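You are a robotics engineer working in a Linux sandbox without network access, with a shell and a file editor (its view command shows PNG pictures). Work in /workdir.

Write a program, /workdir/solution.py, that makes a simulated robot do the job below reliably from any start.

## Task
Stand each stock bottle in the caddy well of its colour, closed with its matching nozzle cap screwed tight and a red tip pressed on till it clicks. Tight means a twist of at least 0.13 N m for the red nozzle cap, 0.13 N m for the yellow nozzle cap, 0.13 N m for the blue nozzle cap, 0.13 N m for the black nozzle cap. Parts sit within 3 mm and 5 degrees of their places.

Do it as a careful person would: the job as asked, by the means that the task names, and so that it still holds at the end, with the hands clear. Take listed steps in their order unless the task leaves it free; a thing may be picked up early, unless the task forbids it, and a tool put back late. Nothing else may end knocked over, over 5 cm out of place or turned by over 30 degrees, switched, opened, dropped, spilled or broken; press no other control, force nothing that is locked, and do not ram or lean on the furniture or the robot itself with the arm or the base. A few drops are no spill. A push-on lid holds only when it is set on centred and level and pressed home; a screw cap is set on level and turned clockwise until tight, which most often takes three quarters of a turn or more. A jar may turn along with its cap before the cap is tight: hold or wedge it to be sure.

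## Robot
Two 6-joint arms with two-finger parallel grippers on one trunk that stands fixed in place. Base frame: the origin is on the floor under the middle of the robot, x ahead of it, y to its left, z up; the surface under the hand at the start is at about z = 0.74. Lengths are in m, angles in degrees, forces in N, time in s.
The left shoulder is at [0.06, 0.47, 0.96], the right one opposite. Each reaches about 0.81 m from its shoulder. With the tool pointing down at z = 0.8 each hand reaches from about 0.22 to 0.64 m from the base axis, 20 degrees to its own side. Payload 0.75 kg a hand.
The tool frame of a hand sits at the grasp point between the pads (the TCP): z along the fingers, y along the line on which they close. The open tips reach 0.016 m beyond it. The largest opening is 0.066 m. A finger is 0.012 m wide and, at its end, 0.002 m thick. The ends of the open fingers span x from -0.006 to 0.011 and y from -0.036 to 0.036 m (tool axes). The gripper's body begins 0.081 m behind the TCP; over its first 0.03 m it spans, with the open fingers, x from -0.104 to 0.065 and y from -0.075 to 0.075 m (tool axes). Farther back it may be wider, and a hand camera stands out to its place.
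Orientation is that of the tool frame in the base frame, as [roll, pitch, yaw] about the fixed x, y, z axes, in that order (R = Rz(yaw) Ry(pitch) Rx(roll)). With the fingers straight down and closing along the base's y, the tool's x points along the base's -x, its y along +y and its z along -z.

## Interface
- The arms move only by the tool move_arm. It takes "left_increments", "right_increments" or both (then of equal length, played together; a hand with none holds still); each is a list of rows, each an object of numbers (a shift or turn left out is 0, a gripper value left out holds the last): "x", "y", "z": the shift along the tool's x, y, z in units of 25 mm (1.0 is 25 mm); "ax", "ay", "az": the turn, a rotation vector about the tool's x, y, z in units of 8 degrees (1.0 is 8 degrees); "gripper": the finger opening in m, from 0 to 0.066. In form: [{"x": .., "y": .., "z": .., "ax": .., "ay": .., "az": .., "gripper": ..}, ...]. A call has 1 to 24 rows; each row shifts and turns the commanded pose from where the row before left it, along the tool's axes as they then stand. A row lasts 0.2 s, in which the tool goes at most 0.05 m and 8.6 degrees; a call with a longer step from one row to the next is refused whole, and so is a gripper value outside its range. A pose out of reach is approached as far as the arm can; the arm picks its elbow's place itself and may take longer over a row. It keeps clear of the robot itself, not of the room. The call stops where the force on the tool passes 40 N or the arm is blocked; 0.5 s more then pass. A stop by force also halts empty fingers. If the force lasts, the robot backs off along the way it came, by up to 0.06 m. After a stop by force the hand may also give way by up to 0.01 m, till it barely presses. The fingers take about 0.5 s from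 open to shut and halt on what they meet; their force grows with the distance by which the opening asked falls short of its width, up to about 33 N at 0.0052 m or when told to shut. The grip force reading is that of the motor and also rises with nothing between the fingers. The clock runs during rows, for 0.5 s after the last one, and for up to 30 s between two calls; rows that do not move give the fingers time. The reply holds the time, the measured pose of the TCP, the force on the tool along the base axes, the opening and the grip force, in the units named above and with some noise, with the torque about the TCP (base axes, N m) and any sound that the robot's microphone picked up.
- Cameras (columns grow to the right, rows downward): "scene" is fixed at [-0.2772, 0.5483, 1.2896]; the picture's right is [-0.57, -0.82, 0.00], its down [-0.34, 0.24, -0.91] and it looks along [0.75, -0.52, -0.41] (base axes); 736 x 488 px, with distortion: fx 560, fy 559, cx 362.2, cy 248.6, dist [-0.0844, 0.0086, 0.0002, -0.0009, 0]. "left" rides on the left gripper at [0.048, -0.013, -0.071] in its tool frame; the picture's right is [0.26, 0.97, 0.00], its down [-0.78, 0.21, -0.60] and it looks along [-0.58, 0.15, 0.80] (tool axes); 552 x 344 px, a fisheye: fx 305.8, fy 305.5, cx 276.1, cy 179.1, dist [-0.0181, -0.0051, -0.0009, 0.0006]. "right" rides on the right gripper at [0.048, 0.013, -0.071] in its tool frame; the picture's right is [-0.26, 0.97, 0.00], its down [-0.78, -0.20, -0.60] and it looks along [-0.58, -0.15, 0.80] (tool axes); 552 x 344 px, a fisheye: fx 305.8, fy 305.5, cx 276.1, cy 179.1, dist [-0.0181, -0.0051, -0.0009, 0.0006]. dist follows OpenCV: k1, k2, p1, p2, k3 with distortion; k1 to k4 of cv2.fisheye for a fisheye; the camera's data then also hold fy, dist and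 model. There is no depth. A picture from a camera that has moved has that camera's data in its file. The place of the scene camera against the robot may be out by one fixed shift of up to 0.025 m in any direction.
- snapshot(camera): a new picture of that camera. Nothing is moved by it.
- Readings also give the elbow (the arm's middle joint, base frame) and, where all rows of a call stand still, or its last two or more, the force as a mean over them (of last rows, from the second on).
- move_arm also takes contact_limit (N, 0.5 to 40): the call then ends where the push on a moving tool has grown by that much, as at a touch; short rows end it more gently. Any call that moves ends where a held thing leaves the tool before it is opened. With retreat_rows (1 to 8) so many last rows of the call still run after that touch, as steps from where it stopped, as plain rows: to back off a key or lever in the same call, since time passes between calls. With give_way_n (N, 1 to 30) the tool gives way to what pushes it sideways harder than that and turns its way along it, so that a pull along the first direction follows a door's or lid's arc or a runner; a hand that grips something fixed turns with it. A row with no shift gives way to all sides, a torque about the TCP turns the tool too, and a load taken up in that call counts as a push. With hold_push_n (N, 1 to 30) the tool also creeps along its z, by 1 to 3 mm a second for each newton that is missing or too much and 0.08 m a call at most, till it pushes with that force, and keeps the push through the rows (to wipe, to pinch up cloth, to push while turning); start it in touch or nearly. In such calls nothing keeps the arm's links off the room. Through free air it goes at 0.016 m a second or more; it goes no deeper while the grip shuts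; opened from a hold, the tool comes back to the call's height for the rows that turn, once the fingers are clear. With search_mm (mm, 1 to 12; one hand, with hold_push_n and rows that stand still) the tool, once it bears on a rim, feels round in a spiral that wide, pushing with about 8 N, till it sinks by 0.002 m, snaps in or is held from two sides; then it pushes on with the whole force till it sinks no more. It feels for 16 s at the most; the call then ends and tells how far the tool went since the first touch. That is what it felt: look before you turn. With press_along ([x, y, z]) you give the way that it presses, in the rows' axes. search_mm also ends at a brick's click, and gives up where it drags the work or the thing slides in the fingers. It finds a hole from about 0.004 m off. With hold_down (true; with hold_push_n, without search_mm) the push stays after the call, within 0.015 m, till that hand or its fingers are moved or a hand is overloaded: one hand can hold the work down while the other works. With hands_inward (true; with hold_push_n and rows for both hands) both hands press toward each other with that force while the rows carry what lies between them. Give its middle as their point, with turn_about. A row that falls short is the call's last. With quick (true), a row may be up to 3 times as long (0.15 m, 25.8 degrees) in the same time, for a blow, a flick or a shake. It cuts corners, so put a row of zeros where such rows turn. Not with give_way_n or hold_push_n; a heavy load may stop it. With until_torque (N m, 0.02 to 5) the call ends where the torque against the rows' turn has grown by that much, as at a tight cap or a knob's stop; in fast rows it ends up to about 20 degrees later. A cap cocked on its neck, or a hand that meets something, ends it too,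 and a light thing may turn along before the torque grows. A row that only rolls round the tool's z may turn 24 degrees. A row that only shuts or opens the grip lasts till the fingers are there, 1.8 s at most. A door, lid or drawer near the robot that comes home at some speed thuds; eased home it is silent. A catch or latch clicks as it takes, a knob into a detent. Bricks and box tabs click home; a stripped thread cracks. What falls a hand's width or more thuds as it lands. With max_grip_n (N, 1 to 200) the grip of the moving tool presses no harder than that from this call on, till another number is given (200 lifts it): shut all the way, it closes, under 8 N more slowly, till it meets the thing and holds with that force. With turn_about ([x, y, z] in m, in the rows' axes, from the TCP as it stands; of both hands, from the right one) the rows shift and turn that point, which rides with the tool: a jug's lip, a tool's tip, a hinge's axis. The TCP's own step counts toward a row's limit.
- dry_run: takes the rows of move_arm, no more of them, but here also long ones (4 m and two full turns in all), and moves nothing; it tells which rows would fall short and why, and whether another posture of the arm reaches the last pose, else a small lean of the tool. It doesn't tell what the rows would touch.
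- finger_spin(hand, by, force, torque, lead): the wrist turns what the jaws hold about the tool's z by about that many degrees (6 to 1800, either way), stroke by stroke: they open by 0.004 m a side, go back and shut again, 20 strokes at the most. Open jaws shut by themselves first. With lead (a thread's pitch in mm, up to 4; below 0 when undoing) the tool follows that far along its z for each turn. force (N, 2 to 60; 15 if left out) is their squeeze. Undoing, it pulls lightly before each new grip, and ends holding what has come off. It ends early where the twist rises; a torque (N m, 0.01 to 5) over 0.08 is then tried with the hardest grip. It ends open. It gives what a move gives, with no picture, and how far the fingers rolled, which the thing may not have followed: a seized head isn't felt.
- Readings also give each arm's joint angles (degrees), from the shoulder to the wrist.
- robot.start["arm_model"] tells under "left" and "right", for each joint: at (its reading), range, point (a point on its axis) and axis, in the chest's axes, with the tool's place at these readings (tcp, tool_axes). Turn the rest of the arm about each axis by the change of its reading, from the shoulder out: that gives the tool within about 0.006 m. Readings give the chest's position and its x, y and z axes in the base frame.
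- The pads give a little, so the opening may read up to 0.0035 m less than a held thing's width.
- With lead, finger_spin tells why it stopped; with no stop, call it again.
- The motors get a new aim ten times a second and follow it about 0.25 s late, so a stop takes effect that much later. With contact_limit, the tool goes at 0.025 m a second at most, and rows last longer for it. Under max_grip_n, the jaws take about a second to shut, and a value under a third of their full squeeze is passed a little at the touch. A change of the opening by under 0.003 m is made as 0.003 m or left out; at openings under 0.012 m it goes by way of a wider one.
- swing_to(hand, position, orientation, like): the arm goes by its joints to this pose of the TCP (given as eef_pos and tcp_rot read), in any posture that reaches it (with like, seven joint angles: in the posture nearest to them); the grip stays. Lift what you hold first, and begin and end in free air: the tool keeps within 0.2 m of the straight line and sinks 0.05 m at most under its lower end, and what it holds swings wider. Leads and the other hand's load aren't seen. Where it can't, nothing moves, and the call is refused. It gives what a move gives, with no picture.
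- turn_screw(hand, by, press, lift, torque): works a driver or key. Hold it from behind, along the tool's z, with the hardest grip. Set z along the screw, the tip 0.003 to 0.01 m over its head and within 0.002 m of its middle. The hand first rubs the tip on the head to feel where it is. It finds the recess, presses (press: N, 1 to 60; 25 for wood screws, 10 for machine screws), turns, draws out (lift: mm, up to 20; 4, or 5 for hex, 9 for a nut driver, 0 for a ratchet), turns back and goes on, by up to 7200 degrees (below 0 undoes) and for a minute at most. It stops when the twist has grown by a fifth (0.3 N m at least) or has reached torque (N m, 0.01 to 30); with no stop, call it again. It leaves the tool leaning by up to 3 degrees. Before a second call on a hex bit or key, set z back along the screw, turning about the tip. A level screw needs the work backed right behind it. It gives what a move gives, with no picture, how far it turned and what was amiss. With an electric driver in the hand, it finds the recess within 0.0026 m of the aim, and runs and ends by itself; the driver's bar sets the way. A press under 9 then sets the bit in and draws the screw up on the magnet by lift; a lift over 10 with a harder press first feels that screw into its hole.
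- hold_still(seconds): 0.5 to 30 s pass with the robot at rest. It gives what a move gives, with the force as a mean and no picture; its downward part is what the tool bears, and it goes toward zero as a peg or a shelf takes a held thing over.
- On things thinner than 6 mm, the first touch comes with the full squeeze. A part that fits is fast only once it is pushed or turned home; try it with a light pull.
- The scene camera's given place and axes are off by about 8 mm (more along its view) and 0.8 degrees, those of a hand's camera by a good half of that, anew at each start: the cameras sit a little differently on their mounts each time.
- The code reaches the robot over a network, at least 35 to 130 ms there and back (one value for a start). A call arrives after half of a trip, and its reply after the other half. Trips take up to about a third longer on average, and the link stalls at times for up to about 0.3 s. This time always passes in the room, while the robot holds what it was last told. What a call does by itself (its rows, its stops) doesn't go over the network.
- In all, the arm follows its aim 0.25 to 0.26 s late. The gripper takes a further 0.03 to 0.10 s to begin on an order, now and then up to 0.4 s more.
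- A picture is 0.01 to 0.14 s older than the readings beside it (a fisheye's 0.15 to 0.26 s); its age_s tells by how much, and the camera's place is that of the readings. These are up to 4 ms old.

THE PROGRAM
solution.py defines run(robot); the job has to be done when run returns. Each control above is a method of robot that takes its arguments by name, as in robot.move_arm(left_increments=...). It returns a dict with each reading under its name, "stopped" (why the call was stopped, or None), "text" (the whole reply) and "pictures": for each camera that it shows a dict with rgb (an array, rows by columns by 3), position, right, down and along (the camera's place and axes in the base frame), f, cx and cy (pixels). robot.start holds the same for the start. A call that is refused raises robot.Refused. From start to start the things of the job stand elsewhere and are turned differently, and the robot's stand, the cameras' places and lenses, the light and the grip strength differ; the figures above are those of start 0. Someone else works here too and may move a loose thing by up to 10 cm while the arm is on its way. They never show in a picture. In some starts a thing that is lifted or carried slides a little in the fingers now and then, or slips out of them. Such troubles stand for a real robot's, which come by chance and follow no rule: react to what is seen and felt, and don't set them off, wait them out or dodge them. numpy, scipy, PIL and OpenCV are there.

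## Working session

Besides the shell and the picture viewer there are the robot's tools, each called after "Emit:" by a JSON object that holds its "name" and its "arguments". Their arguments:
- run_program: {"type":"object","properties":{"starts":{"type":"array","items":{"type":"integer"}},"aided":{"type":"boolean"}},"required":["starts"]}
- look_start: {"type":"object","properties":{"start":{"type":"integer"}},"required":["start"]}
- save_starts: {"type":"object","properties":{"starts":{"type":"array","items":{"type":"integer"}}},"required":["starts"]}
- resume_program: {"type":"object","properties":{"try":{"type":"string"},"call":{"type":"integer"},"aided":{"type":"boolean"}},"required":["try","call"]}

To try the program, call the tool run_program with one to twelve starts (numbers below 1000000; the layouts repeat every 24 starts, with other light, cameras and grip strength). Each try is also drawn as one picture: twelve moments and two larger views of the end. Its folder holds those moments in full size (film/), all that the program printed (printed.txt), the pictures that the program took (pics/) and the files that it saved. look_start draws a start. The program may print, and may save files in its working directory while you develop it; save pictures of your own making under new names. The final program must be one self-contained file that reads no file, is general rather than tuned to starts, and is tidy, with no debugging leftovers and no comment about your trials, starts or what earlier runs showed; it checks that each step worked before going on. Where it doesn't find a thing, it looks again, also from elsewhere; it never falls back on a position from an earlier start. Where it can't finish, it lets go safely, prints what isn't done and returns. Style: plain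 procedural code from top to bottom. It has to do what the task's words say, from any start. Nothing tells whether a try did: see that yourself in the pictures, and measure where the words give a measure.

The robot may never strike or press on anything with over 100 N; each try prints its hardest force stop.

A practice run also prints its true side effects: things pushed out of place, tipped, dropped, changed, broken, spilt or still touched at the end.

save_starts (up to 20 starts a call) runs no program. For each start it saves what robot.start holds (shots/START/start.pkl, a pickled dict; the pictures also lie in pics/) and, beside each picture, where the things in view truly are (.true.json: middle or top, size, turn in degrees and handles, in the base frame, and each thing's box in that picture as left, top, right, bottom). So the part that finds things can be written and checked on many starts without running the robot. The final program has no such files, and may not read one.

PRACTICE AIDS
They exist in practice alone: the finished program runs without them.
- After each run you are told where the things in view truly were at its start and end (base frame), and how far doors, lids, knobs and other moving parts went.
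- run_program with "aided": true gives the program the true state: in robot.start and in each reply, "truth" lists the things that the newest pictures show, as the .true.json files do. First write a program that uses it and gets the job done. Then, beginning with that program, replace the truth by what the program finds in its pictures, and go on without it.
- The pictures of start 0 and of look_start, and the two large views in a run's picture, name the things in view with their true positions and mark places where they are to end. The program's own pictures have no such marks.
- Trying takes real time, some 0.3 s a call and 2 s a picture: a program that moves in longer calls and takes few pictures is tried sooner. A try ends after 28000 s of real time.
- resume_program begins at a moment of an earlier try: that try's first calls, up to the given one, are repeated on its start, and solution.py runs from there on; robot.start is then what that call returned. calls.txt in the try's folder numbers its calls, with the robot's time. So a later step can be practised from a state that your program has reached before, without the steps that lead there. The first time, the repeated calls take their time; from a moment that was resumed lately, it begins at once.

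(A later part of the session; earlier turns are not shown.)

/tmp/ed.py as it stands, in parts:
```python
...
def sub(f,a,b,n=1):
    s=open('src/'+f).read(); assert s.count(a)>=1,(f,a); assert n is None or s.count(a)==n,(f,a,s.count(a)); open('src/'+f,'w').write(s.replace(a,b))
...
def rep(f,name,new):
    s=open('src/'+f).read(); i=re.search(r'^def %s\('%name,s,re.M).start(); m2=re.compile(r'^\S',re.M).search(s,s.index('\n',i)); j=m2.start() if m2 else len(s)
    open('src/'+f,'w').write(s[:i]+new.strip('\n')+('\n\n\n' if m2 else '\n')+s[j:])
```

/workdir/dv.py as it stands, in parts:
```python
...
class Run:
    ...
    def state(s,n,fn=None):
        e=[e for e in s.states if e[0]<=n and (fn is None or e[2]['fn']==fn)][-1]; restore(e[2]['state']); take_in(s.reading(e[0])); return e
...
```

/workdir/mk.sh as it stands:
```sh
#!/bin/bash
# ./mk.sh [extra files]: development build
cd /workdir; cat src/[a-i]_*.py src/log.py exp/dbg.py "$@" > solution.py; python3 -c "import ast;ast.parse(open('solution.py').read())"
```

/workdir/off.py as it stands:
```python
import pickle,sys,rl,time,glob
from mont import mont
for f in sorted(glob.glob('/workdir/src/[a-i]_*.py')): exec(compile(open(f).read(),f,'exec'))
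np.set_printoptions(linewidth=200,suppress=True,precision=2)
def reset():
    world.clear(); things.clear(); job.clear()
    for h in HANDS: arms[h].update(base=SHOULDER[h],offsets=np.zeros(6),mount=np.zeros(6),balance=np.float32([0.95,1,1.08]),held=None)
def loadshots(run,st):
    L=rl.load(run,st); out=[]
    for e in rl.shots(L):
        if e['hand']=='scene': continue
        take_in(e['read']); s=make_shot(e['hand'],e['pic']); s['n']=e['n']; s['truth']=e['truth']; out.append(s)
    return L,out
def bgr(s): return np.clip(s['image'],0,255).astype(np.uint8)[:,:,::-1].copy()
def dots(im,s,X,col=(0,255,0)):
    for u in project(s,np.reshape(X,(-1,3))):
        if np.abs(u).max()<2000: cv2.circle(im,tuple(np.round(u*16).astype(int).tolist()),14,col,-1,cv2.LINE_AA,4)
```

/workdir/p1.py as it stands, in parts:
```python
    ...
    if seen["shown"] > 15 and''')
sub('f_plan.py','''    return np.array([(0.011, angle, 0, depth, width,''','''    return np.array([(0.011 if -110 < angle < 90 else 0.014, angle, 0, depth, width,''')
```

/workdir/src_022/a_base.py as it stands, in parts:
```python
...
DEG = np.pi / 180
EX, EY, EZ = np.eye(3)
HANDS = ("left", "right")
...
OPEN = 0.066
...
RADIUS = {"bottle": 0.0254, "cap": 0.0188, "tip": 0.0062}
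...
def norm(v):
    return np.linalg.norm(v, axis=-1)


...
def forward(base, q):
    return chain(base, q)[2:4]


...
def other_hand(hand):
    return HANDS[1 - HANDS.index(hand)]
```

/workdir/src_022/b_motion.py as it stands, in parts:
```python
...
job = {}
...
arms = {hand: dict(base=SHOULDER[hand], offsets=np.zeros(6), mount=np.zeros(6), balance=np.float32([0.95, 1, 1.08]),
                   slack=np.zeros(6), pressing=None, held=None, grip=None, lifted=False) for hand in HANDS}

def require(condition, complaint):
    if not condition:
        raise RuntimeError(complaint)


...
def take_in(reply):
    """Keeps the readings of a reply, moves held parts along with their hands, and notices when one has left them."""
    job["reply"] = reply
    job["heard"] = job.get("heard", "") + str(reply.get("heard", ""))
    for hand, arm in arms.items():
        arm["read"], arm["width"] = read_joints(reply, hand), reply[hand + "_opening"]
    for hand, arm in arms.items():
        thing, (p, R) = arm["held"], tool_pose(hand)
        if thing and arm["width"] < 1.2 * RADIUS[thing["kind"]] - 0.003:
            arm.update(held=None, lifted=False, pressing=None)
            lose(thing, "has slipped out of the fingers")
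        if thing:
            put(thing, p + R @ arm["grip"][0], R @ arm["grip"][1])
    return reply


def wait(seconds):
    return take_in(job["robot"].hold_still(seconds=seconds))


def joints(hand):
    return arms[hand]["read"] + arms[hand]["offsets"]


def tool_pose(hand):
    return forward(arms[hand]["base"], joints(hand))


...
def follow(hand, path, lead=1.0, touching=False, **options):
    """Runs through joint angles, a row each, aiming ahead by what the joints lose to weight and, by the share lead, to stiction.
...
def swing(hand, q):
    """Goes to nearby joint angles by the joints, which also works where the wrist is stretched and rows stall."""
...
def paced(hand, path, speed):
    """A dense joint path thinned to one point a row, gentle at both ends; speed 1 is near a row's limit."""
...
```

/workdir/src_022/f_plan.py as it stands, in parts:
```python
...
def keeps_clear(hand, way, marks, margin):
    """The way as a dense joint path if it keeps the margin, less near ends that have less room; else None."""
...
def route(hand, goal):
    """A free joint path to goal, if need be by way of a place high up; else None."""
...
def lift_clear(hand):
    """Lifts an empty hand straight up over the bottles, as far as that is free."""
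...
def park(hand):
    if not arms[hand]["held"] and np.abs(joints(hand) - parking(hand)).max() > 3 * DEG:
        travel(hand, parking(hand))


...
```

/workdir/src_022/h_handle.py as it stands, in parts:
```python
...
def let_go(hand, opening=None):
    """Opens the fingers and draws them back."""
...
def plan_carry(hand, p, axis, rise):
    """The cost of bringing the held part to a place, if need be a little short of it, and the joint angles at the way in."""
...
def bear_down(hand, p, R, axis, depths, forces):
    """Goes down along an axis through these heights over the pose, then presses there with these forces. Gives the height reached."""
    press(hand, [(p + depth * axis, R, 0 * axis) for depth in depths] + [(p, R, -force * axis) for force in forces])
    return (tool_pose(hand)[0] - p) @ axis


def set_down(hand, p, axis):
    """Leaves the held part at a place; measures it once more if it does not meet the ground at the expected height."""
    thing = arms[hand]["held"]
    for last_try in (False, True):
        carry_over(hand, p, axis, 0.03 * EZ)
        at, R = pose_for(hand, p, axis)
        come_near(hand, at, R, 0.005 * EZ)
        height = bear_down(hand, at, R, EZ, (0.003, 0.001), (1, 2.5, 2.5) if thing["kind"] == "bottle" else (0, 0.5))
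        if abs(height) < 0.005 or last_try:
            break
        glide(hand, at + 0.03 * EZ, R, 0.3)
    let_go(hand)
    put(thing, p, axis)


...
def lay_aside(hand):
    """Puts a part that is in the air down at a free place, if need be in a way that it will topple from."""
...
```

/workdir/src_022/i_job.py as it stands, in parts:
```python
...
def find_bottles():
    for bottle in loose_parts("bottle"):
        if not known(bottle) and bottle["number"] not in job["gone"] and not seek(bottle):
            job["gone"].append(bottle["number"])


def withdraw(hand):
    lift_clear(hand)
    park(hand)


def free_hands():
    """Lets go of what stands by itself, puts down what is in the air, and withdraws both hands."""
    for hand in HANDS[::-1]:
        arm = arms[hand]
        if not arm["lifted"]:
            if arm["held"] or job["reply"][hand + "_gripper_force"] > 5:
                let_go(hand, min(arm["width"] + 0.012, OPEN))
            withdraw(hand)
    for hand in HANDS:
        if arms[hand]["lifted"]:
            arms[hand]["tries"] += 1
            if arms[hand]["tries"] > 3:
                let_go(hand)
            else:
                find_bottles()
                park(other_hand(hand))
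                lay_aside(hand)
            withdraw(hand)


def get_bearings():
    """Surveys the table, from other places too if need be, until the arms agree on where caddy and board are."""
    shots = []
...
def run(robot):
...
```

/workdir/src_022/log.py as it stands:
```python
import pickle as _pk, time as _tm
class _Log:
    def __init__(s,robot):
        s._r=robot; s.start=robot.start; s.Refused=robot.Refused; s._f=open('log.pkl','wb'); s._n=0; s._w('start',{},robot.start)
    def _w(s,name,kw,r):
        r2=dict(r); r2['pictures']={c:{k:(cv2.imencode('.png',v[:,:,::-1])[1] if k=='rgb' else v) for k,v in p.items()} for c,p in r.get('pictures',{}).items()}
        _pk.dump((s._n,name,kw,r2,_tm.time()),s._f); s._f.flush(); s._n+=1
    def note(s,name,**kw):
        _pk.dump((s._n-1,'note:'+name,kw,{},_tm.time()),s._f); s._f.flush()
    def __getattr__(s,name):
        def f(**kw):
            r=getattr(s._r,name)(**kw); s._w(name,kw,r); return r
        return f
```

```bash
cd /workdir; sed -n '664,676p' runs/022_start170/calls.txt | cut -c1-330; grep -l 'RESUME' exp/* *.sh *.py; ls /workdir/*.sh; cat > mkres.py <<'E'
# mkres.py RUN ST N FILE : dev build that resumes with the state noted last before call N and runs resumed() from FILE
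from dv import *
import zlib,base64,subprocess
r=Run(int(sys.argv[1]),int(sys.argv[2])); e=[e for e in r.states if e[0]<=int(sys.argv[3])][-1]; print(e[0],e[2]['fn'])
open('/tmp/res.py','w').write('RESUME=%r\n'%base64.b64encode(zlib.compress(e[2]['state'])).decode()+open(sys.argv[4]).read())
subprocess.run(['./mk.sh','/tmp/res.py'])
E
cat > /tmp/q.py <<'E'
from dv import *
r=Run(22,170); r.state(667,'free_hands'); h='left'; t=arms[h]['held']; print(joints(h)/DEG)
spot=np.array([.315,-.064,.748]); c,q=plan_carry(h,spot,EZ,.03*EZ); print(c,q/DEG); path=route(h,q)
bent = np.abs(path[:, 4]) > min(12 * DEG, 0.9 * abs(q[4])); print(path[:bent.argmax()+1]/DEG)
E
./py /tmp/q.py
```

```text
664 1348.6 s move_arm
665 1350.1 s move_arm
666 1352.4 s move_arm
667 1357.7 s move_arm
668 1359.8 s move_arm
669 1362.3 s move_arm
670 1364.5 s move_arm
671 1367.3 s move_arm
672 1368.1 s move_arm
673 1371.3 s move_arm
674 1372.4 s hold_still
675 1372.5 s snapshot
676 1378.0 s move_arm
exp/dbg.py
solution.py
/workdir/mk.sh
[-34.39   8.36 129.77   8.36   1.97 -60.18]
0.1767837505775879 [-62.08  36.97 107.41  13.07 -34.96  -8.05]
[[-34.39   8.36 129.77   8.36   1.97 -60.18]
 [-35.2    8.73 129.07   8.83   1.39 -59.03]
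 [-36.     9.09 128.38   9.3    0.8  -57.89]
 [-36.81   9.45 127.68   9.78   0.22 -56.74]
 [-37.62   9.81 126.99  10.25  -0.37 -55.59]
 [-38.42  10.18 126.29  10.72  -0.96 -54.45]
 [-39.23  10.54 125.6   11.2   -1.54 -53.3 ]
 [-40.04  10.9  124.9   11.67  -2.13 -52.15]
 [-40.84  11.26 124.21  12.14  -2.71 -51.  ]
 [-41.65  11.62 123.51  12.62  -3.3  -49.86]
 [-42.46  11.99 122.82  13.09  -3.88 -48.71]
 [-43.26  12.35 122.12  13.56  -4.47 -47.56]
 [-44.07  12.71 121.43  14.04  -5.05 -46.42]
 [-44.88  13.07 120.73  14.51  -5.64 -45.27]
 [-45.68  13.43 120.04  14.98  -6.22 -44.12]
 [-46.49  13.8  119.34  15.45  -6.81 -42.97]
 [-47.3   14.16 118.65  15.93  -7.4  -41.83]
 [-48.1   14.52 117.95  16.4   -7.98 -40.68]
 [-48.91  14.88 117.26  16.87  -8.57 -39.53]
 [-49.71  15.25 116.56  17.35  -9.15 -38.38]
 [-50.52  15.61 115.87  17.82  -9.74 -37.24]
 [-51.33  15.97 115.17  18.29 -10.32 -36.09]
 [-52.13  16.33 114.48  18.77 -10.91 -34.94]
 [-52.94  16.69 113.78  19.24 -11.49 -33.8 ]
 [-53.75  17.06 113.09  19.71 -12.08 -32.65]]
```

```bash
cd /workdir; cat > exp/x_sw2.py <<'E'
def resumed():
    h='left'; q0=joints(h).copy(); print(q0/DEG)
    def tr(label,q):
        try:
            r=swing(h,q); print(label,'ok',(joints(h)/DEG).round(1),r['t'],r['stopped']); return True
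        except job['robot'].Refused as e: print(label,'refused',e); return False
    def back():
        q=q0.copy()
        if not tr(' back',q): print(' rows', follow(h,paced(h,np.linspace(joints(h),q,10),.7))['text'].count('out of reach'),(joints(h)/DEG).round(1))
    far=np.array([-53.75,17.06,113.09,19.71,-12.08,-32.65])*DEG
    for label,q in (('far',far),('half',(far+q0)/2+[0,0,0,0,-5*DEG,0]),('wrist-',q0+[0,0,0,0,-15*DEG,0]),('wrist+',q0+[0,0,0,0,12*DEG,0]),('far up',far+[0,-8*DEG,0,0,0,0])):
        if tr(label,q): back()
    for d in (-15,12):
        r=follow(h,paced(h,np.linspace(joints(h),q0+[0,0,0,0,d*DEG,0],10),.5)); print('rows',d,r['text'].count('out of reach'),(joints(h)/DEG).round(1)); back()
E
./py mkres.py 22 170 667 exp/x_sw2.py
```

```text
667 let_go
```

Emit:
{"name": "resume_program", "arguments": {"try": "runs/022_start170", "call": 667, "aided": true}}

```text
start 170: the program ran to its end; ended at 1371 s after 12 calls; force stops 0; side effects: sb yellow is still touched; picture: runs/023_start170/film.png
truly, at the start (base frame, m): bottle caddy middle [0.493, -0.015, 0.773], turned -90.0 degrees; red stock bottle middle [0.512, 0.295, 0.83], turned 15.0 degrees; yellow stock bottle middle [0.407, 0.408, 0.765], turned 2.0 degrees; blue stock bottle middle [0.505, 0.189, 0.83], turned -86.0 degrees; black stock bottle middle [0.361, 0.15, 0.83], turned -83.0 degrees; red nozzle cap middle [0.319, -0.314, 0.757], turned 78.0 degrees; red nozzle tip middle [0.415, 0.109, 0.755], turned -46.0 degrees; yellow nozzle cap middle [0.565, -0.266, 0.763], turned -25.0 degrees; red nozzle tip middle [0.422, 0.069, 0.755], turned 12.0 degrees; blue nozzle cap middle [0.378, -0.218, 0.766], turned 11.0 degrees; red nozzle tip middle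 [0.428, -0.022, 0.755], turned -35.0 degrees; black nozzle cap middle [0.443, -0.233, 0.766], turned -57.0 degrees; red nozzle tip middle [0.374, -0.149, 0.755], turned 1.0 degrees; grey work board middle [0.455, -0.015, 0.744], turned -90.0 degrees; stock leaflet middle [0.739, -0.022, 0.873], turned -93.0 degrees
truly, at the end (base frame, m): bottle caddy middle [0.493, -0.015, 0.773], turned -90.0 degrees; red stock bottle middle [0.502, 0.098, 0.838], turned -28.0 degrees; yellow stock bottle middle [0.419, 0.23, 0.869], turned -25.0 degrees; blue stock bottle middle [0.502, -0.051, 0.838], turned -58.0 degrees; black stock bottle middle [0.501, -0.128, 0.838], turned -116.0 degrees; red nozzle cap middle [0.502, 0.098, 0.925], turned 22.0 degrees; red nozzle tip middle [0.502, 0.098, 0.938], turned 109.0 degrees; yellow nozzle cap middle [0.565, -0.266, 0.763], turned -25.0 degrees; red nozzle tip middle [0.501, -0.128, 0.938], turned 124.0 degrees; blue nozzle cap middle [0.502, -0.051, 0.925], turned -49.0 degrees; red nozzle tip middle [0.428, -0.022, 0.755], turned -35.0 degrees; black nozzle cap middle [0.501, -0.128, 0.925], turned -149.0 degrees; red nozzle tip middle [0.502, -0.051, 0.938], turned -98.0 degrees; grey work board middle [0.455, -0.015, 0.744], turned -90.0 degrees; stock leaflet middle [0.739, -0.022, 0.873], turned -93.0 degrees
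[-34.4   8.3 129.8   8.4   2.  -60.2]
far refused it found no way there; nothing moved
half ok [-44.1  12.3 122.2  11.8  -9.5 -44.4] 1359.1 None
 back ok [-34.5   9.3 129.4   7.9   1.9 -59.2] 1360.2 None
wrist- ok [-34.6   9.2 129.6  10.  -12.3 -61.6] 1361.3 None
 back ok [-34.3   9.1 129.6   8.4   1.6 -60.3] 1362.3 None
wrist+ ok [-34.6   9.2 129.7   8.3  13.5 -60. ] 1363.4 None
 back ok [-34.4   9.1 129.8   8.4   2.6 -60.2] 1364.4 None
far up refused it found no way there; nothing moved
rows -15 0 [-34.6   8.  129.8   8.4 -13.5 -60. ]
 back ok [-34.3   8.1 129.8  10.5   1.6 -62.3] 1367.8 None
rows 12 0 [-34.6   8.8 129.9   7.6  14.6 -59.2]
 back ok [-34.3   8.8 129.7   6.4   2.2 -57.9] 1370.9 None
END t=1371 3 of 4
```

```bash
cd /workdir
cat > /tmp/e.py <<'E'
from ed import *
sub('b_motion.py','''        if thing and arm["width"] < 1.2 * RADIUS[thing["kind"]] - 0.003:
''','''        left_it = all(words in (reply.get("stopped") or "") for words in (hand + " hand", "held thing"))
        if thing and (left_it or arm["width"] < 1.2 * RADIUS[thing["kind"]] - 0.003):
''')
sub('b_motion.py','held=None, grip=None, lifted=False) for','held=None, grip=None, opening=0, lifted=False) for')
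rep('f_plan.py','travel','''def bend_wrist(hand, path):
    """Leaves a posture with the wrist stretched, where rows stall: by the joints, along the path or else with the wrist alone."""
    goals = [path[np.argmax(np.abs(path[:, 4]) > min(bend * DEG, 0.9 * abs(path[-1, 4])))] for bend in (12, 7)]
    for side in np.sign(path[-1, 4]) * np.array([1, -1]):
        way = np.array([joints(hand), np.r_[joints(hand)[:4], side * 9 * DEG, joints(hand)[5]]])
        if keeps_clear(hand, way, [0, 0.1], 0.005) is not None:
            goals.append(way[1])
    for q in goals:
        try:
            return swing(hand, q)
        except job["robot"].Refused:
            continue
    return follow(hand, paced(hand, np.linspace(joints(hand), goals[-1], 10), 0.4))


def travel(hand, goal):
    """Moves to the joint angles goal along a free way."""
    for _ in range(6):
        path = route(hand, goal)
        if path is None and not arms[hand]["held"]:
            lift_clear(hand)
            path = route(hand, goal)
        require(path is not None, f"the {hand} arm finds no free way")
        if abs(joints(hand)[4]) < 4 * DEG:
            reply = bend_wrist(hand, path)
        else:
            reply = follow(hand, paced(hand, path, 0.7 if arms[hand]["held"] else 1.0))
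        if reply["stopped"]:
            wait(1)
        require(not reply["stopped"], f"the {hand} arm was stopped: {reply['stopped']}")
        if norm(tool_pose(hand)[0] - forward(arms[hand]["base"], goal)[0]) < 0.015 and abs(joints(hand)[3] - goal[3]) < 30 * DEG:
            return
    raise RuntimeError(f"the {hand} arm does not get where it is sent")
''')
sub('h_handle.py','''def set_down(hand, p, axis):''','''def touch_down(hand):
    """Lowers the hand in small steps until what it holds bears on something."""
    R = tool_pose(hand)[1]
    for _ in range(50):
        if bear_down(hand, tool_pose(hand)[0] - 0.006 * EZ, R, EZ, (0.003, 0), ()) > 0.004:
            return


def set_down(hand, p, axis):''')
rep('i_job.py','free_hands','''def free_hands():
    """Lets go of what stands by itself, puts down what is in the air, and withdraws both hands."""
    for hand in HANDS[::-1]:
        arm = arms[hand]
        if not arm["lifted"]:
            if arm["held"] or job["reply"][hand + "_gripper_force"] > 5:
                let_go(hand, np.clip(arm["width"] + 0.012, arm["opening"], OPEN))
            withdraw(hand)
    for hand in HANDS:
        arm = arms[hand]
        if arm["lifted"]:
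            arm["tries"] += 1
            if arm["tries"] < 4:
                find_bottles()
                park(other_hand(hand))
                lay_aside(hand)
            else:
                arm["lifted"] = False
                touch_down(hand)
                let_go(hand)
            withdraw(hand)
''')
E
./py /tmp/e.py; git diff --stat 2>/dev/null | tail -1; diff -r src src_022 | head -120
```

```text
diff -r src/b_motion.py src_022/b_motion.py
13c13
<                    slack=np.zeros(6), pressing=None, held=None, grip=None, opening=0, lifted=False) for hand in HANDS}
---
>                    slack=np.zeros(6), pressing=None, held=None, grip=None, lifted=False) for hand in HANDS}
55,56c55
<         left_it = all(words in (reply.get("stopped") or "") for words in (hand + " hand", "held thing"))
<         if thing and (left_it or arm["width"] < 1.2 * RADIUS[thing["kind"]] - 0.003):
---
>         if thing and arm["width"] < 1.2 * RADIUS[thing["kind"]] - 0.003:
diff -r src/f_plan.py src_022/f_plan.py
144,158d143
< def bend_wrist(hand, path):
<     """Leaves a posture with the wrist stretched, where rows stall: by the joints, along the path or else with the wrist alone."""
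<     goals = [path[np.argmax(np.abs(path[:, 4]) > min(bend * DEG, 0.9 * abs(path[-1, 4])))] for bend in (12, 7)]
<     for side in np.sign(path[-1, 4]) * np.array([1, -1]):
<         way = np.array([joints(hand), np.r_[joints(hand)[:4], side * 9 * DEG, joints(hand)[5]]])
<         if keeps_clear(hand, way, [0, 0.1], 0.005) is not None:
<             goals.append(way[1])
<     for q in goals:
<         try:
<             return swing(hand, q)
<         except job["robot"].Refused:
<             continue
<     return follow(hand, paced(hand, np.linspace(joints(hand), goals[-1], 10), 0.4))
< 
< 
166a152
>         bent = np.abs(path[:, 4]) > min(12 * DEG, 0.9 * abs(goal[4]))
168c154
<             reply = bend_wrist(hand, path)
---
>             reply = swing(hand, path[bent.argmax()])
diff -r src/h_handle.py src_022/h_handle.py
112,119d111
< def touch_down(hand):
<     """Lowers the hand in small steps until what it holds bears on something."""
<     R = tool_pose(hand)[1]
<     for _ in range(50):
<         if bear_down(hand, tool_pose(hand)[0] - 0.006 * EZ, R, EZ, (0.003, 0), ()) > 0.004:
<             return
< 
< 
diff -r src/i_job.py src_022/i_job.py
295c295
<                 let_go(hand, np.clip(arm["width"] + 0.012, arm["opening"], OPEN))
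---
>                 let_go(hand, min(arm["width"] + 0.012, OPEN))
298,301c298,302
<         arm = arms[hand]
<         if arm["lifted"]:
<             arm["tries"] += 1
<             if arm["tries"] < 4:
---
>         if arms[hand]["lifted"]:
>             arms[hand]["tries"] += 1
>             if arms[hand]["tries"] > 3:
>                 let_go(hand)
>             else:
305,308d305
<             else:
<                 arm["lifted"] = False
<                 touch_down(hand)
<                 let_go(hand)
```

```bash
cd /workdir; ./mk.sh; timeout 300 ./py t20.py 53 2>&1 | tail -8
```

```text
53 L5 done 4 sim 960 cpu 60 {'plan_grasp': 48, 'plan_station': 19, 'find_way': 8, 'looks': 56, 'plan_view': 3} 
    blub:L130/-20=0 @315,-49 c:R8/0=2 blub:L90/-85=1 t:L11/85=8 blub:R130/-20=0 
    redb:L130/-20=0 @315,-49 c:R8/0=2 redb:L90/-85=1 t:L11/-75=3 redb:L130/-20=0 
    blab:L130/-20=0 @315,-49 c:R8/0=2 blab:L90/-85=1 t:R11/-66=4 blab:R130/-20=0 
    yelb:L130/-20=0 @315,-79 c:R8/0=2 yelb:L90/-85=1 t:L11/85=8 yelb:L130/20=2
```

Emit:
{"name": "run_program", "arguments": {"starts": [191,170,181,193,196,197,199,203,204,206,209,211], "aided": true}}

```text
start 191: the program ran to its end; ended at 1790 s after 902 calls; force stops 0; side effects: none; picture: runs/024_start191/film.png
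truly, at the start (base frame, m): bottle caddy middle [0.493, -0.065, 0.773], turned -90.0 degrees; red stock bottle middle [0.482, 0.213, 0.83], turned -111.0 degrees; yellow stock bottle middle [0.393, 0.368, 0.766], turned -180.0 degrees; blue stock bottle middle [0.505, 0.139, 0.83], turned -86.0 degrees; black stock bottle middle [0.362, 0.109, 0.83], turned 174.0 degrees; red nozzle cap middle [0.38, -0.362, 0.766], turned -74.0 degrees; red nozzle tip middle [0.411, 0.005, 0.755], turned 103.0 degrees; yellow nozzle cap middle [0.518, -0.36, 0.766], turned -57.0 degrees; red nozzle tip middle [0.406, -0.057, 0.755], turned 85.0 degrees; blue nozzle cap middle [0.415, -0.295, 0.766], turned -154.0 degrees; red nozzle tip middle [0.36, -0.088, 0.755], turned -3.0 degrees; black nozzle cap middle [0.512, -0.289, 0.766], turned -23.0 degrees; red nozzle tip middle [0.369, -0.259, 0.755], turned 85.0 degrees; grey work board middle [0.455, -0.065, 0.744], turned -90.0 degrees; blue tie-dyed t-shirt middle [0.672, -0.554, 0.772], its own corners (two of the hem, then the upper outer ends) [[0.751, -0.549, 0.741], [0.679, -0.559, 0.741], [0.622, -0.456, 0.741], [0.727, -0.631, 0.741]], the middle of its top edge [0.588, -0.532, 0.745], 20% lying open
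truly, at the end (base frame, m): bottle caddy middle [0.493, -0.065, 0.773], turned -90.0 degrees; red stock bottle middle [0.502, 0.049, 0.838], turned -139.0 degrees; yellow stock bottle middle [0.502, -0.028, 0.838], turned -168.0 degrees; blue stock bottle middle [0.502, -0.103, 0.838], turned 122.0 degrees; black stock bottle middle [0.501, -0.177, 0.838], turned 132.0 degrees; red nozzle cap middle [0.502, 0.049, 0.925], turned -137.0 degrees; red nozzle tip middle [0.501, -0.177, 0.938], turned 78.0 degrees; yellow nozzle cap middle [0.502, -0.028, 0.925], turned 69.0 degrees; red nozzle tip middle [0.502, 0.049, 0.938], turned -64.0 degrees; blue nozzle cap middle [0.502, -0.103, 0.925], turned 97.0 degrees; red nozzle tip middle [0.502, -0.103, 0.938], turned 86.0 degrees; black nozzle cap middle [0.501, -0.177, 0.925], turned -146.0 degrees; red nozzle tip middle [0.502, -0.028, 0.938], turned -14.0 degrees
Trouble: the blue cap is not where it was.
END t=1790 4 of 4

start 170: the program ran to its end; ended at 2076 s after 1020 calls; force stops 0; side effects: none; picture: runs/024_start170/film.png
truly, at the start (base frame, m): bottle caddy middle [0.493, -0.015, 0.773], turned -90.0 degrees; red stock bottle middle [0.512, 0.295, 0.83], turned 15.0 degrees; yellow stock bottle middle [0.407, 0.408, 0.765], turned 2.0 degrees; blue stock bottle middle [0.505, 0.189, 0.83], turned -86.0 degrees; black stock bottle middle [0.361, 0.15, 0.83], turned -83.0 degrees; red nozzle cap middle [0.319, -0.314, 0.757], turned 78.0 degrees; red nozzle tip middle [0.415, 0.109, 0.755], turned -46.0 degrees; yellow nozzle cap middle [0.565, -0.266, 0.763], turned -25.0 degrees; red nozzle tip middle [0.422, 0.069, 0.755], turned 12.0 degrees; blue nozzle cap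 middle [0.378, -0.218, 0.766], turned 11.0 degrees; red nozzle tip middle [0.428, -0.022, 0.755], turned -35.0 degrees; black nozzle cap middle [0.443, -0.233, 0.766], turned -57.0 degrees; red nozzle tip middle [0.374, -0.149, 0.755], turned 1.0 degrees; grey work board middle [0.455, -0.015, 0.744], turned -90.0 degrees; stock leaflet middle [0.739, -0.022, 0.873], turned -93.0 degrees
truly, at the end (base frame, m): bottle caddy middle [0.493, -0.015, 0.773], turned -90.0 degrees; red stock bottle middle [0.501, 0.099, 0.838], turned 156.0 degrees; yellow stock bottle middle [0.5, 0.023, 0.838], turned -47.0 degrees; blue stock bottle middle [0.502, -0.052, 0.838], turned -73.0 degrees; black stock bottle middle [0.5, -0.128, 0.838], turned -111.0 degrees; red nozzle cap middle [0.501, 0.099, 0.925], turned -9.0 degrees; red nozzle tip middle [0.502, -0.052, 0.938], turned 177.0 degrees; yellow nozzle cap middle [0.5, 0.023, 0.925], turned -124.0 degrees; red nozzle tip middle [0.5, -0.128, 0.938], turned 125.0 degrees; blue nozzle cap middle [0.502, -0.052, 0.925], turned -46.0 degrees; red nozzle tip middle [0.5, 0.023, 0.938], turned -173.0 degrees; black nozzle cap middle [0.5, -0.128, 0.925], turned -145.0 degrees; red nozzle tip middle [0.501, 0.099, 0.938], turned 171.0 degrees
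Trouble: the red bottle has slipped out of the fingers.
Trouble: the red bottle has slipped out of the fingers.
Trouble: the red bottle has slipped out of the fingers.
END t=2076 4 of 4

start 181: the program ran to its end; ended at 2227 s after 1112 calls; force stops 0; side effects: none; picture: runs/024_start181/film.png
truly, at the start (base frame, m): bottle caddy middle [0.493, -0.115, 0.773], turned -90.0 degrees; red stock bottle middle [0.505, 0.172, 0.83], turned -98.0 degrees; yellow stock bottle middle [0.371, 0.313, 0.765], turned 0.0 degrees; blue stock bottle middle [0.532, 0.098, 0.83], turned -86.0 degrees; black stock bottle middle [0.445, 0.092, 0.83], turned -75.0 degrees; red nozzle cap middle [0.542, -0.322, 0.766], turned -175.0 degrees; red nozzle tip middle [0.332, -0.002, 0.746], turned 164.0 degrees; yellow nozzle cap middle [0.47, -0.411, 0.766], turned 48.0 degrees; red nozzle tip middle [0.343, -0.151, 0.746], turned -112.0 degrees; blue nozzle cap middle [0.301, -0.35, 0.757], turned -113.0 degrees; red nozzle tip middle [0.393, -0.131, 0.755], turned -43.0 degrees; black nozzle cap middle [0.385, -0.342, 0.766], turned -94.0 degrees; red nozzle tip middle [0.361, -0.266, 0.755], turned 20.0 degrees; grey work board middle [0.455, -0.115, 0.744], turned -90.0 degrees; stock leaflet middle [0.711, -0.135, 0.873], turned -89.0 degrees; blue tie-dyed t-shirt middle [0.672, -0.604, 0.772], its own corners (two of the hem, then the upper outer ends) [[0.751, -0.599, 0.741], [0.679, -0.609, 0.741], [0.622, -0.506, 0.741], [0.727, -0.681, 0.741]], the middle of its top edge [0.588, -0.582, 0.745], 20% lying open
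truly, at the end (base frame, m): bottle caddy middle [0.493, -0.115, 0.773], turned -90.0 degrees; red stock bottle middle [0.5, -0.003, 0.838], turned 131.0 degrees; yellow stock bottle middle [0.501, -0.079, 0.838], turned -51.0 degrees; blue stock bottle middle [0.501, -0.153, 0.838], turned -118.0 degrees; black stock bottle middle [0.5, -0.227, 0.838], turned -121.0 degrees; red nozzle cap middle [0.5, -0.003, 0.925], turned -87.0 degrees; red nozzle tip middle [0.501, -0.079, 0.938], turned 146.0 degrees; yellow nozzle cap middle [0.501, -0.079, 0.925], turned 133.0 degrees; red nozzle tip middle [0.501, -0.153, 0.938], turned 79.0 degrees; blue nozzle cap middle [0.501, -0.153, 0.925], turned 55.0 degrees; red nozzle tip middle [0.5, -0.003, 0.938], turned 119.0 degrees; black nozzle cap middle [0.5, -0.227, 0.925], turned -179.0 degrees; red nozzle tip middle [0.5, -0.227, 0.938], turned -132.0 degrees
Trouble: the black bottle has slipped out of the fingers.
Trouble: the blue cap has jammed on the neck.
Trouble: the blue cap is not where it was.
END t=2227 4 of 4

start 193: the program ran to its end; ended at 1707 s after 861 calls; force stops 0; side effects: none; picture: runs/024_start193/film.png
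truly, at the start (base frame, m): bottle caddy middle [0.413, -0.133, 0.773], turned 2.0 degrees; red stock bottle middle [0.449, -0.001, 0.83], turned 33.0 degrees; yellow stock bottle middle [0.334, 0.25, 0.83], turned 12.0 degrees; blue stock bottle middle [0.483, 0.144, 0.83], turned 7.0 degrees; black stock bottle middle [0.308, 0.162, 0.83], turned 91.0 degrees; red nozzle cap middle [0.521, -0.342, 0.762], turned -96.0 degrees; red nozzle tip middle [0.308, -0.031, 0.755], turned -77.0 degrees; yellow nozzle cap middle [0.422, -0.319, 0.766], turned 8.0 degrees; red nozzle tip middle [0.284, 0.104, 0.746], turned -158.0 degrees; blue nozzle cap middle [0.286, -0.296, 0.761], turned 97.0 degrees; red nozzle tip middle [0.337, 0.024, 0.755], turned -32.0 degrees; black nozzle cap middle [0.499, -0.277, 0.766], turned -74.0 degrees; red nozzle tip middle [0.328, -0.219, 0.755], turned 34.0 degrees; grey work board middle [0.405, -0.065, 0.744], turned -90.0 degrees; blue tie-dyed t-shirt middle [0.622, -0.554, 0.772], its own corners (two of the hem, then the upper outer ends) [[0.701, -0.549, 0.741], [0.629, -0.559, 0.741], [0.572, -0.456, 0.741], [0.677, -0.631, 0.741]], the middle of its top edge [0.538, -0.532, 0.745], 20% lying open; stock leaflet middle [0.683, -0.03, 0.873], turned -89.0 degrees
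truly, at the end (base frame, m): bottle caddy middle [0.414, -0.133, 0.773], turned 2.0 degrees; red stock bottle middle [0.302, -0.128, 0.838], turned 88.0 degrees; yellow stock bottle middle [0.377, -0.125, 0.838], turned -15.0 degrees; blue stock bottle middle [0.451, -0.124, 0.838], turned -55.0 degrees; black stock bottle middle [0.525, -0.123, 0.838], turned 21.0 degrees; red nozzle cap middle [0.302, -0.128, 0.925], turned -131.0 degrees; red nozzle tip middle [0.302, -0.128, 0.938], turned 143.0 degrees; yellow nozzle cap middle [0.377, -0.125, 0.925], turned -59.0 degrees; red nozzle tip middle [0.451, -0.124, 0.938], turned -172.0 degrees; blue nozzle cap middle [0.451, -0.124, 0.925], turned 14.0 degrees; red nozzle tip middle [0.377, -0.125, 0.938], turned 52.0 degrees; black nozzle cap middle [0.525, -0.123, 0.925], turned 81.0 degrees; red nozzle tip middle [0.525, -0.123, 0.938], turned -160.0 degrees
Trouble: the fingers have missed the red tip.
END t=1707 4 of 4

start 196: the program ran to its end; ended at 1627 s after 824 calls; force stops 0; side effects: none; picture: runs/024_start196/film.png
truly, at the start (base frame, m): bottle caddy middle [0.493, -0.015, 0.773], turned -90.0 degrees; red stock bottle middle [0.665, 0.348, 0.766], turned -87.0 degrees; yellow stock bottle middle [0.418, 0.268, 0.83], turned -76.0 degrees; blue stock bottle middle [0.525, 0.186, 0.83], turned -32.0 degrees; black stock bottle middle [0.406, 0.169, 0.83], turned 92.0 degrees; red nozzle cap middle [0.451, -0.235, 0.766], turned 175.0 degrees; red nozzle tip middle [0.389, -0.014, 0.755], turned -13.0 degrees; yellow nozzle cap middle [0.509, -0.273, 0.766], turned -9.0 degrees; red nozzle tip middle [0.418, 0.017, 0.755], turned -53.0 degrees; blue nozzle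 cap middle [0.319, -0.263, 0.757], turned -74.0 degrees; red nozzle tip middle [0.384, 0.111, 0.755], turned 33.0 degrees; black nozzle cap middle [0.549, -0.218, 0.766], turned 84.0 degrees; red nozzle tip middle [0.382, -0.152, 0.755], turned -1.0 degrees; grey work board middle [0.455, -0.015, 0.744], turned -90.0 degrees; stock leaflet middle [0.712, -0.031, 0.873], turned -88.0 degrees
truly, at the end (base frame, m): bottle caddy middle [0.493, -0.015, 0.773], turned -90.0 degrees; red stock bottle middle [0.5, 0.098, 0.838], turned -116.0 degrees; yellow stock bottle middle [0.502, 0.022, 0.838], turned -98.0 degrees; blue stock bottle middle [0.501, -0.052, 0.838], turned -86.0 degrees; black stock bottle middle [0.5, -0.128, 0.838], turned 54.0 degrees; red nozzle cap middle [0.5, 0.098, 0.925], turned -136.0 degrees; red nozzle tip middle [0.5, -0.128, 0.938], turned 164.0 degrees; yellow nozzle cap middle [0.502, 0.022, 0.925], turned -71.0 degrees; red nozzle tip middle [0.501, -0.052, 0.938], turned 121.0 degrees; blue nozzle cap middle [0.501, -0.052, 0.925], turned -128.0 degrees; red nozzle tip middle [0.502, 0.022, 0.938], turned 106.0 degrees; black nozzle cap middle [0.5, -0.128, 0.925], turned -94.0 degrees; red nozzle tip middle [0.5, 0.098, 0.938], turned -131.0 degrees
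END t=1627 4 of 4

start 197: the program ran to its end; ended at 1612 s after 833 calls; force stops 0; side effects: none; picture: runs/024_start197/film.png
truly, at the start (base frame, m): bottle caddy middle [0.493, -0.015, 0.773], turned -90.0 degrees; red stock bottle middle [0.549, 0.265, 0.83], turned -10.0 degrees; yellow stock bottle middle [0.415, 0.301, 0.83], turned 61.0 degrees; blue stock bottle middle [0.505, 0.189, 0.83], turned -86.0 degrees; black stock bottle middle [0.371, 0.228, 0.83], turned 90.0 degrees; red nozzle cap middle [0.396, -0.303, 0.766], turned 18.0 degrees; red nozzle tip middle [0.416, 0.111, 0.755], turned 74.0 degrees; yellow nozzle cap middle [0.46, -0.303, 0.766], turned 119.0 degrees; red nozzle tip middle [0.369, 0.004, 0.755], turned -30.0 degrees; blue nozzle cap middle [0.314, -0.257, 0.757], turned 159.0 degrees; red nozzle tip middle [0.366, 0.101, 0.755], turned -65.0 degrees; black nozzle cap middle [0.541, -0.232, 0.766], turned -41.0 degrees; red nozzle tip middle [0.334, -0.12, 0.746], turned 175.0 degrees; grey work board middle [0.455, -0.015, 0.744], turned -90.0 degrees
truly, at the end (base frame, m): bottle caddy middle [0.493, -0.015, 0.773], turned -90.0 degrees; red stock bottle middle [0.502, 0.097, 0.838], turned -28.0 degrees; yellow stock bottle middle [0.502, 0.021, 0.838], turned 59.0 degrees; blue stock bottle middle [0.502, -0.053, 0.838], turned -152.0 degrees; black stock bottle middle [0.501, -0.126, 0.838], turned 15.0 degrees; red nozzle cap middle [0.502, 0.097, 0.925], turned -26.0 degrees; red nozzle tip middle [0.502, -0.053, 0.938], turned 53.0 degrees; yellow nozzle cap middle [0.502, 0.021, 0.925], turned 106.0 degrees; red nozzle tip middle [0.502, 0.021, 0.938], turned -40.0 degrees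; blue nozzle cap middle [0.502, -0.053, 0.925], turned 77.0 degrees; red nozzle tip middle [0.502, 0.097, 0.938], turned 162.0 degrees; black nozzle cap middle [0.501, -0.126, 0.925], turned 134.0 degrees; red nozzle tip middle [0.501, -0.126, 0.938], turned 19.0 degrees
END t=1612 4 of 4

start 199: the program ran to its end; ended at 1662 s after 842 calls; force stops 0; side effects: none; picture: runs/024_start199/film.png
truly, at the start (base frame, m): bottle caddy middle [0.543, -0.015, 0.773], turned -90.0 degrees; red stock bottle middle [0.567, 0.299, 0.83], turned 120.0 degrees; yellow stock bottle middle [0.468, 0.424, 0.765], turned 2.0 degrees; blue stock bottle middle [0.555, 0.189, 0.83], turned -86.0 degrees; black stock bottle middle [0.406, 0.179, 0.83], turned -164.0 degrees; red nozzle cap middle [0.43, -0.287, 0.766], turned -136.0 degrees; red nozzle tip middle [0.463, 0.141, 0.755], turned 100.0 degrees; yellow nozzle cap middle [0.5, -0.294, 0.766], turned -127.0 degrees; red nozzle tip middle [0.412, 0.029, 0.755], turned 99.0 degrees; blue nozzle cap middle [0.356, -0.268, 0.757], turned -44.0 degrees; red nozzle tip middle [0.41, 0.128, 0.755], turned 84.0 degrees; black nozzle cap middle [0.55, -0.22, 0.766], turned 90.0 degrees; red nozzle tip middle [0.446, -0.074, 0.755], turned 54.0 degrees; grey work board middle [0.505, -0.015, 0.744], turned -90.0 degrees
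truly, at the end (base frame, m): bottle caddy middle [0.543, -0.015, 0.773], turned -90.0 degrees; red stock bottle middle [0.55, 0.099, 0.838], turned 85.0 degrees; yellow stock bottle middle [0.55, 0.023, 0.838], turned -148.0 degrees; blue stock bottle middle [0.552, -0.053, 0.838], turned -92.0 degrees; black stock bottle middle [0.55, -0.127, 0.838], turned 163.0 degrees; red nozzle cap middle [0.55, 0.099, 0.925], turned 169.0 degrees; red nozzle tip middle [0.55, 0.023, 0.938], turned -159.0 degrees; yellow nozzle cap middle [0.55, 0.023, 0.925], turned -130.0 degrees; red nozzle tip middle [0.55, -0.127, 0.938], turned -115.0 degrees; blue nozzle cap middle [0.552, -0.053, 0.925], turned -108.0 degrees; red nozzle tip middle [0.552, -0.053, 0.938], turned -179.0 degrees; black nozzle cap middle [0.55, -0.127, 0.925], turned -54.0 degrees; red nozzle tip middle [0.55, 0.099, 0.938], turned -152.0 degrees
END t=1662 4 of 4

start 203: the program ran to its end; ended at 1674 s after 851 calls; force stops 0; side effects: none; picture: runs/024_start203/film.png
truly, at the start (base frame, m): bottle caddy middle [0.543, -0.015, 0.773], turned -90.0 degrees; red stock bottle middle [0.51, 0.301, 0.83], turned -112.0 degrees; yellow stock bottle middle [0.412, 0.262, 0.83], turned -3.0 degrees; blue stock bottle middle [0.57, 0.192, 0.83], turned 66.0 degrees; black stock bottle middle [0.455, 0.189, 0.83], turned -80.0 degrees; red nozzle cap middle [0.541, -0.3, 0.766], turned -57.0 degrees; red nozzle tip middle [0.45, 0.124, 0.755], turned 106.0 degrees; yellow nozzle cap middle [0.586, -0.234, 0.766], turned -115.0 degrees; red nozzle tip middle [0.476, 0.075, 0.755], turned 82.0 degrees; blue nozzle cap middle [0.462, -0.307, 0.766], turned -75.0 degrees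; red nozzle tip middle [0.428, -0.037, 0.755], turned -33.0 degrees; black nozzle cap middle [0.392, -0.28, 0.762], turned -20.0 degrees; red nozzle tip middle [0.505, -0.19, 0.755], turned -6.0 degrees; grey work board middle [0.505, -0.015, 0.744], turned -90.0 degrees
truly, at the end (base frame, m): bottle caddy middle [0.543, -0.015, 0.773], turned -90.0 degrees; red stock bottle middle [0.55, 0.099, 0.838], turned -148.0 degrees; yellow stock bottle middle [0.551, 0.022, 0.838], turned -18.0 degrees; blue stock bottle middle [0.551, -0.054, 0.838], turned -63.0 degrees; black stock bottle middle [0.549, -0.127, 0.838], turned -101.0 degrees; red nozzle cap middle [0.55, 0.099, 0.925], turned -111.0 degrees; red nozzle tip middle [0.55, 0.099, 0.938], turned 92.0 degrees; yellow nozzle cap middle [0.551, 0.022, 0.925], turned 79.0 degrees; red nozzle tip middle [0.551, 0.022, 0.938], turned -103.0 degrees; blue nozzle cap middle [0.551, -0.054, 0.925], turned 125.0 degrees; red nozzle tip middle [0.549, -0.127, 0.938], turned -78.0 degrees; black nozzle cap middle [0.549, -0.127, 0.925], turned -73.0 degrees; red nozzle tip middle [0.551, -0.054, 0.938], turned 110.0 degrees
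END t=1674 4 of 4

start 204: the program ran to its end; ended at 1727 s after 890 calls; force stops 0; side effects: none; picture: runs/024_start204/film.png
truly, at the start (base frame, m): bottle caddy middle [0.543, -0.115, 0.773], turned -90.0 degrees; red stock bottle middle [0.595, 0.309, 0.765], turned 0.0 degrees; yellow stock bottle middle [0.472, 0.193, 0.83], turned 51.0 degrees; blue stock bottle middle [0.662, 0.079, 0.808], turned 76.0 degrees; black stock bottle middle [0.449, 0.107, 0.83], turned 135.0 degrees; red nozzle cap middle [0.531, -0.333, 0.766], turned 87.0 degrees; red nozzle tip middle [0.448, -0.132, 0.755], turned 10.0 degrees; yellow nozzle cap middle [0.392, -0.367, 0.762], turned -41.0 degrees; red nozzle tip middle [0.379, -0.148, 0.746], turned 138.0 degrees; blue nozzle cap middle [0.46, -0.32, 0.766], turned 90.0 degrees; red nozzle tip middle [0.415, -0.09, 0.755], turned 98.0 degrees; black nozzle cap middle [0.529, -0.389, 0.766], turned -79.0 degrees; red nozzle tip middle [0.441, -0.264, 0.755], turned 29.0 degrees; grey work board middle [0.505, -0.115, 0.744], turned -90.0 degrees
truly, at the end (base frame, m): bottle caddy middle [0.543, -0.115, 0.773], turned -90.0 degrees; red stock bottle middle [0.552, -0.001, 0.838], turned -45.0 degrees; yellow stock bottle middle [0.552, -0.078, 0.838], turned -49.0 degrees; blue stock bottle middle [0.553, -0.153, 0.838], turned 148.0 degrees; black stock bottle middle [0.552, -0.229, 0.838], turned 76.0 degrees; red nozzle cap middle [0.552, -0.001, 0.925], turned 167.0 degrees; red nozzle tip middle [0.552, -0.078, 0.938], turned 175.0 degrees; yellow nozzle cap middle [0.552, -0.078, 0.925], turned -175.0 degrees; red nozzle tip middle [0.553, -0.153, 0.938], turned -17.0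 degrees; blue nozzle cap middle [0.553, -0.153, 0.925], turned -120.0 degrees; red nozzle tip middle [0.552, -0.001, 0.938], turned -67.0 degrees; black nozzle cap middle [0.552, -0.229, 0.925], turned 142.0 degrees; red nozzle tip middle [0.552, -0.229, 0.938], turned -140.0 degrees
Trouble: the yellow cap is not where it was.
END t=1727 4 of 4

start 206: the program ran to its end; ended at 1852 s after 915 calls; force stops 0; side effects: none; picture: runs/024_start206/film.png
truly, at the start (base frame, m): bottle caddy middle [0.493, -0.015, 0.773], turned -90.0 degrees; red stock bottle middle [0.469, 0.273, 0.83], turned -115.0 degrees; yellow stock bottle middle [0.334, 0.419, 0.766], turned 3.0 degrees; blue stock bottle middle [0.505, 0.189, 0.83], turned -86.0 degrees; black stock bottle middle [0.365, 0.2, 0.83], turned -25.0 degrees; red nozzle cap middle [0.394, -0.237, 0.766], turned 134.0 degrees; red nozzle tip middle [0.408, 0.114, 0.755], turned 66.0 degrees; yellow nozzle cap middle [0.47, -0.299, 0.766], turned 16.0 degrees; red nozzle tip middle [0.392, -0.051, 0.755], turned 30.0 degrees; blue nozzle cap middle [0.313, -0.235, 0.757], turned -43.0 degrees; red nozzle tip middle [0.367, 0.014, 0.755], turned 33.0 degrees; black nozzle cap middle [0.571, -0.245, 0.762], turned 163.0 degrees; red nozzle tip middle [0.528, -0.187, 0.755], turned 110.0 degrees; grey work board middle [0.455, -0.015, 0.744], turned -90.0 degrees; stock leaflet middle [0.737, 0.091, 0.873], turned -109.0 degrees
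truly, at the end (base frame, m): bottle caddy middle [0.493, -0.015, 0.773], turned -90.0 degrees; red stock bottle middle [0.5, 0.098, 0.838], turned -140.0 degrees; yellow stock bottle middle [0.502, 0.023, 0.838], turned -153.0 degrees; blue stock bottle middle [0.502, -0.053, 0.838], turned -146.0 degrees; black stock bottle middle [0.5, -0.128, 0.838], turned -53.0 degrees; red nozzle cap middle [0.5, 0.098, 0.925], turned 88.0 degrees; red nozzle tip middle [0.5, 0.098, 0.938], turned 146.0 degrees; yellow nozzle cap middle [0.502, 0.023, 0.925], turned 6.0 degrees; red nozzle tip middle [0.502, -0.053, 0.938], turned -169.0 degrees; blue nozzle cap middle [0.502, -0.053, 0.925], turned -123.0 degrees; red nozzle tip middle [0.5, -0.128, 0.938], turned 86.0 degrees; black nozzle cap middle [0.5, -0.128, 0.925], turned -138.0 degrees; red nozzle tip middle [0.502, 0.023, 0.938], turned -105.0 degrees
Trouble: the yellow bottle has slipped out of the fingers.
END t=1852 4 of 4

start 209: the program ran to its end; ended at 1720 s after 863 calls; force stops 0; side effects: none; picture: runs/024_start209/film.png
truly, at the start (base frame, m): bottle caddy middle [0.493, -0.065, 0.773], turned -90.0 degrees; red stock bottle middle [0.511, 0.364, 0.765], turned -179.0 degrees; yellow stock bottle middle [0.37, 0.228, 0.83], turned -82.0 degrees; blue stock bottle middle [0.672, 0.135, 0.765], turned 89.0 degrees; black stock bottle middle [0.405, 0.139, 0.83], turned -80.0 degrees; red nozzle cap middle [0.544, -0.345, 0.766], turned 138.0 degrees; red nozzle tip middle [0.343, -0.025, 0.746], turned -140.0 degrees; yellow nozzle cap middle [0.454, -0.284, 0.766], turned -87.0 degrees; red nozzle tip middle [0.343, 0.089, 0.746], turned 156.0 degrees; blue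 nozzle cap middle [0.514, -0.285, 0.766], turned 0.0 degrees; red nozzle tip middle [0.34, -0.086, 0.746], turned -155.0 degrees; black nozzle cap middle [0.3, -0.289, 0.757], turned 82.0 degrees; red nozzle tip middle [0.377, -0.125, 0.755], turned 27.0 degrees; grey work board middle [0.455, -0.065, 0.744], turned -90.0 degrees; stock leaflet middle [0.747, -0.105, 0.873], turned -90.0 degrees
truly, at the end (base frame, m): bottle caddy middle [0.493, -0.065, 0.773], turned -90.0 degrees; red stock bottle middle [0.502, 0.048, 0.838], turned 119.0 degrees; yellow stock bottle middle [0.502, -0.029, 0.838], turned -106.0 degrees; blue stock bottle middle [0.5, -0.103, 0.838], turned 76.0 degrees; black stock bottle middle [0.5, -0.177, 0.838], turned -114.0 degrees; red nozzle cap middle [0.502, 0.048, 0.925], turned 134.0 degrees; red nozzle tip middle [0.502, 0.048, 0.938], turned -177.0 degrees; yellow nozzle cap middle [0.502, -0.029, 0.925], turned 174.0 degrees; red nozzle tip middle [0.5, -0.103, 0.938], turned 3.0 degrees; blue nozzle cap middle [0.5, -0.103, 0.925], turned 152.0 degrees; red nozzle tip middle [0.5, -0.177, 0.938], turned 72.0 degrees; black nozzle cap middle [0.5, -0.177, 0.925], turned -10.0 degrees; red nozzle tip middle [0.502, -0.029, 0.938], turned -150.0 degrees
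END t=1720 4 of 4

start 211: the program ran to its end; ended at 1849 s after 947 calls; force stops 0; side effects: none; picture: runs/024_start211/film.png
truly, at the start (base frame, m): bottle caddy middle [0.543, -0.115, 0.773], turned -90.0 degrees; red stock bottle middle [0.712, 0.235, 0.766], turned -89.0 degrees; yellow stock bottle middle [0.437, 0.186, 0.83], turned -85.0 degrees; blue stock bottle middle [0.492, 0.095, 0.83], turned 71.0 degrees; black stock bottle middle [0.526, 0.318, 0.765], turned 0.0 degrees; red nozzle cap middle [0.476, -0.411, 0.766], turned -80.0 degrees; red nozzle tip middle [0.393, -0.148, 0.746], turned 160.0 degrees; yellow nozzle cap middle [0.358, -0.375, 0.757], turned -37.0 degrees; red nozzle tip middle [0.427, -0.146, 0.755], turned 9.0 degrees; blue nozzle cap middle [0.539, -0.405, 0.766], turned -50.0 degrees; red nozzle tip middle [0.432, -0.028, 0.755], turned -20.0 degrees; black nozzle cap middle [0.622, -0.355, 0.762], turned -131.0 degrees; red nozzle tip middle [0.428, 0.049, 0.755], turned 124.0 degrees; grey work board middle [0.505, -0.115, 0.744], turned -90.0 degrees; stock leaflet middle [0.777, -0.109, 0.873], turned -87.0 degrees
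truly, at the end (base frame, m): bottle caddy middle [0.543, -0.115, 0.773], turned -90.0 degrees; red stock bottle middle [0.552, -0.004, 0.838], turned -101.0 degrees; yellow stock bottle middle [0.553, -0.077, 0.838], turned -120.0 degrees; blue stock bottle middle [0.552, -0.153, 0.838], turned 157.0 degrees; black stock bottle middle [0.553, -0.228, 0.838], turned -70.0 degrees; red nozzle cap middle [0.552, -0.004, 0.925], turned -114.0 degrees; red nozzle tip middle [0.552, -0.004, 0.938], turned -3.0 degrees; yellow nozzle cap middle [0.553, -0.077, 0.925], turned -113.0 degrees; red nozzle tip middle [0.553, -0.077, 0.938], turned -126.0 degrees; blue nozzle cap middle [0.552, -0.153, 0.925], turned 104.0 degrees; red nozzle tip middle [0.553, -0.228, 0.938], turned -145.0 degrees; black nozzle cap middle [0.553, -0.228, 0.925], turned -91.0 degrees; red nozzle tip middle [0.552, -0.153, 0.938], turned -99.0 degrees
Trouble: the blue cap is not where it was.
END t=1849 4 of 4
```

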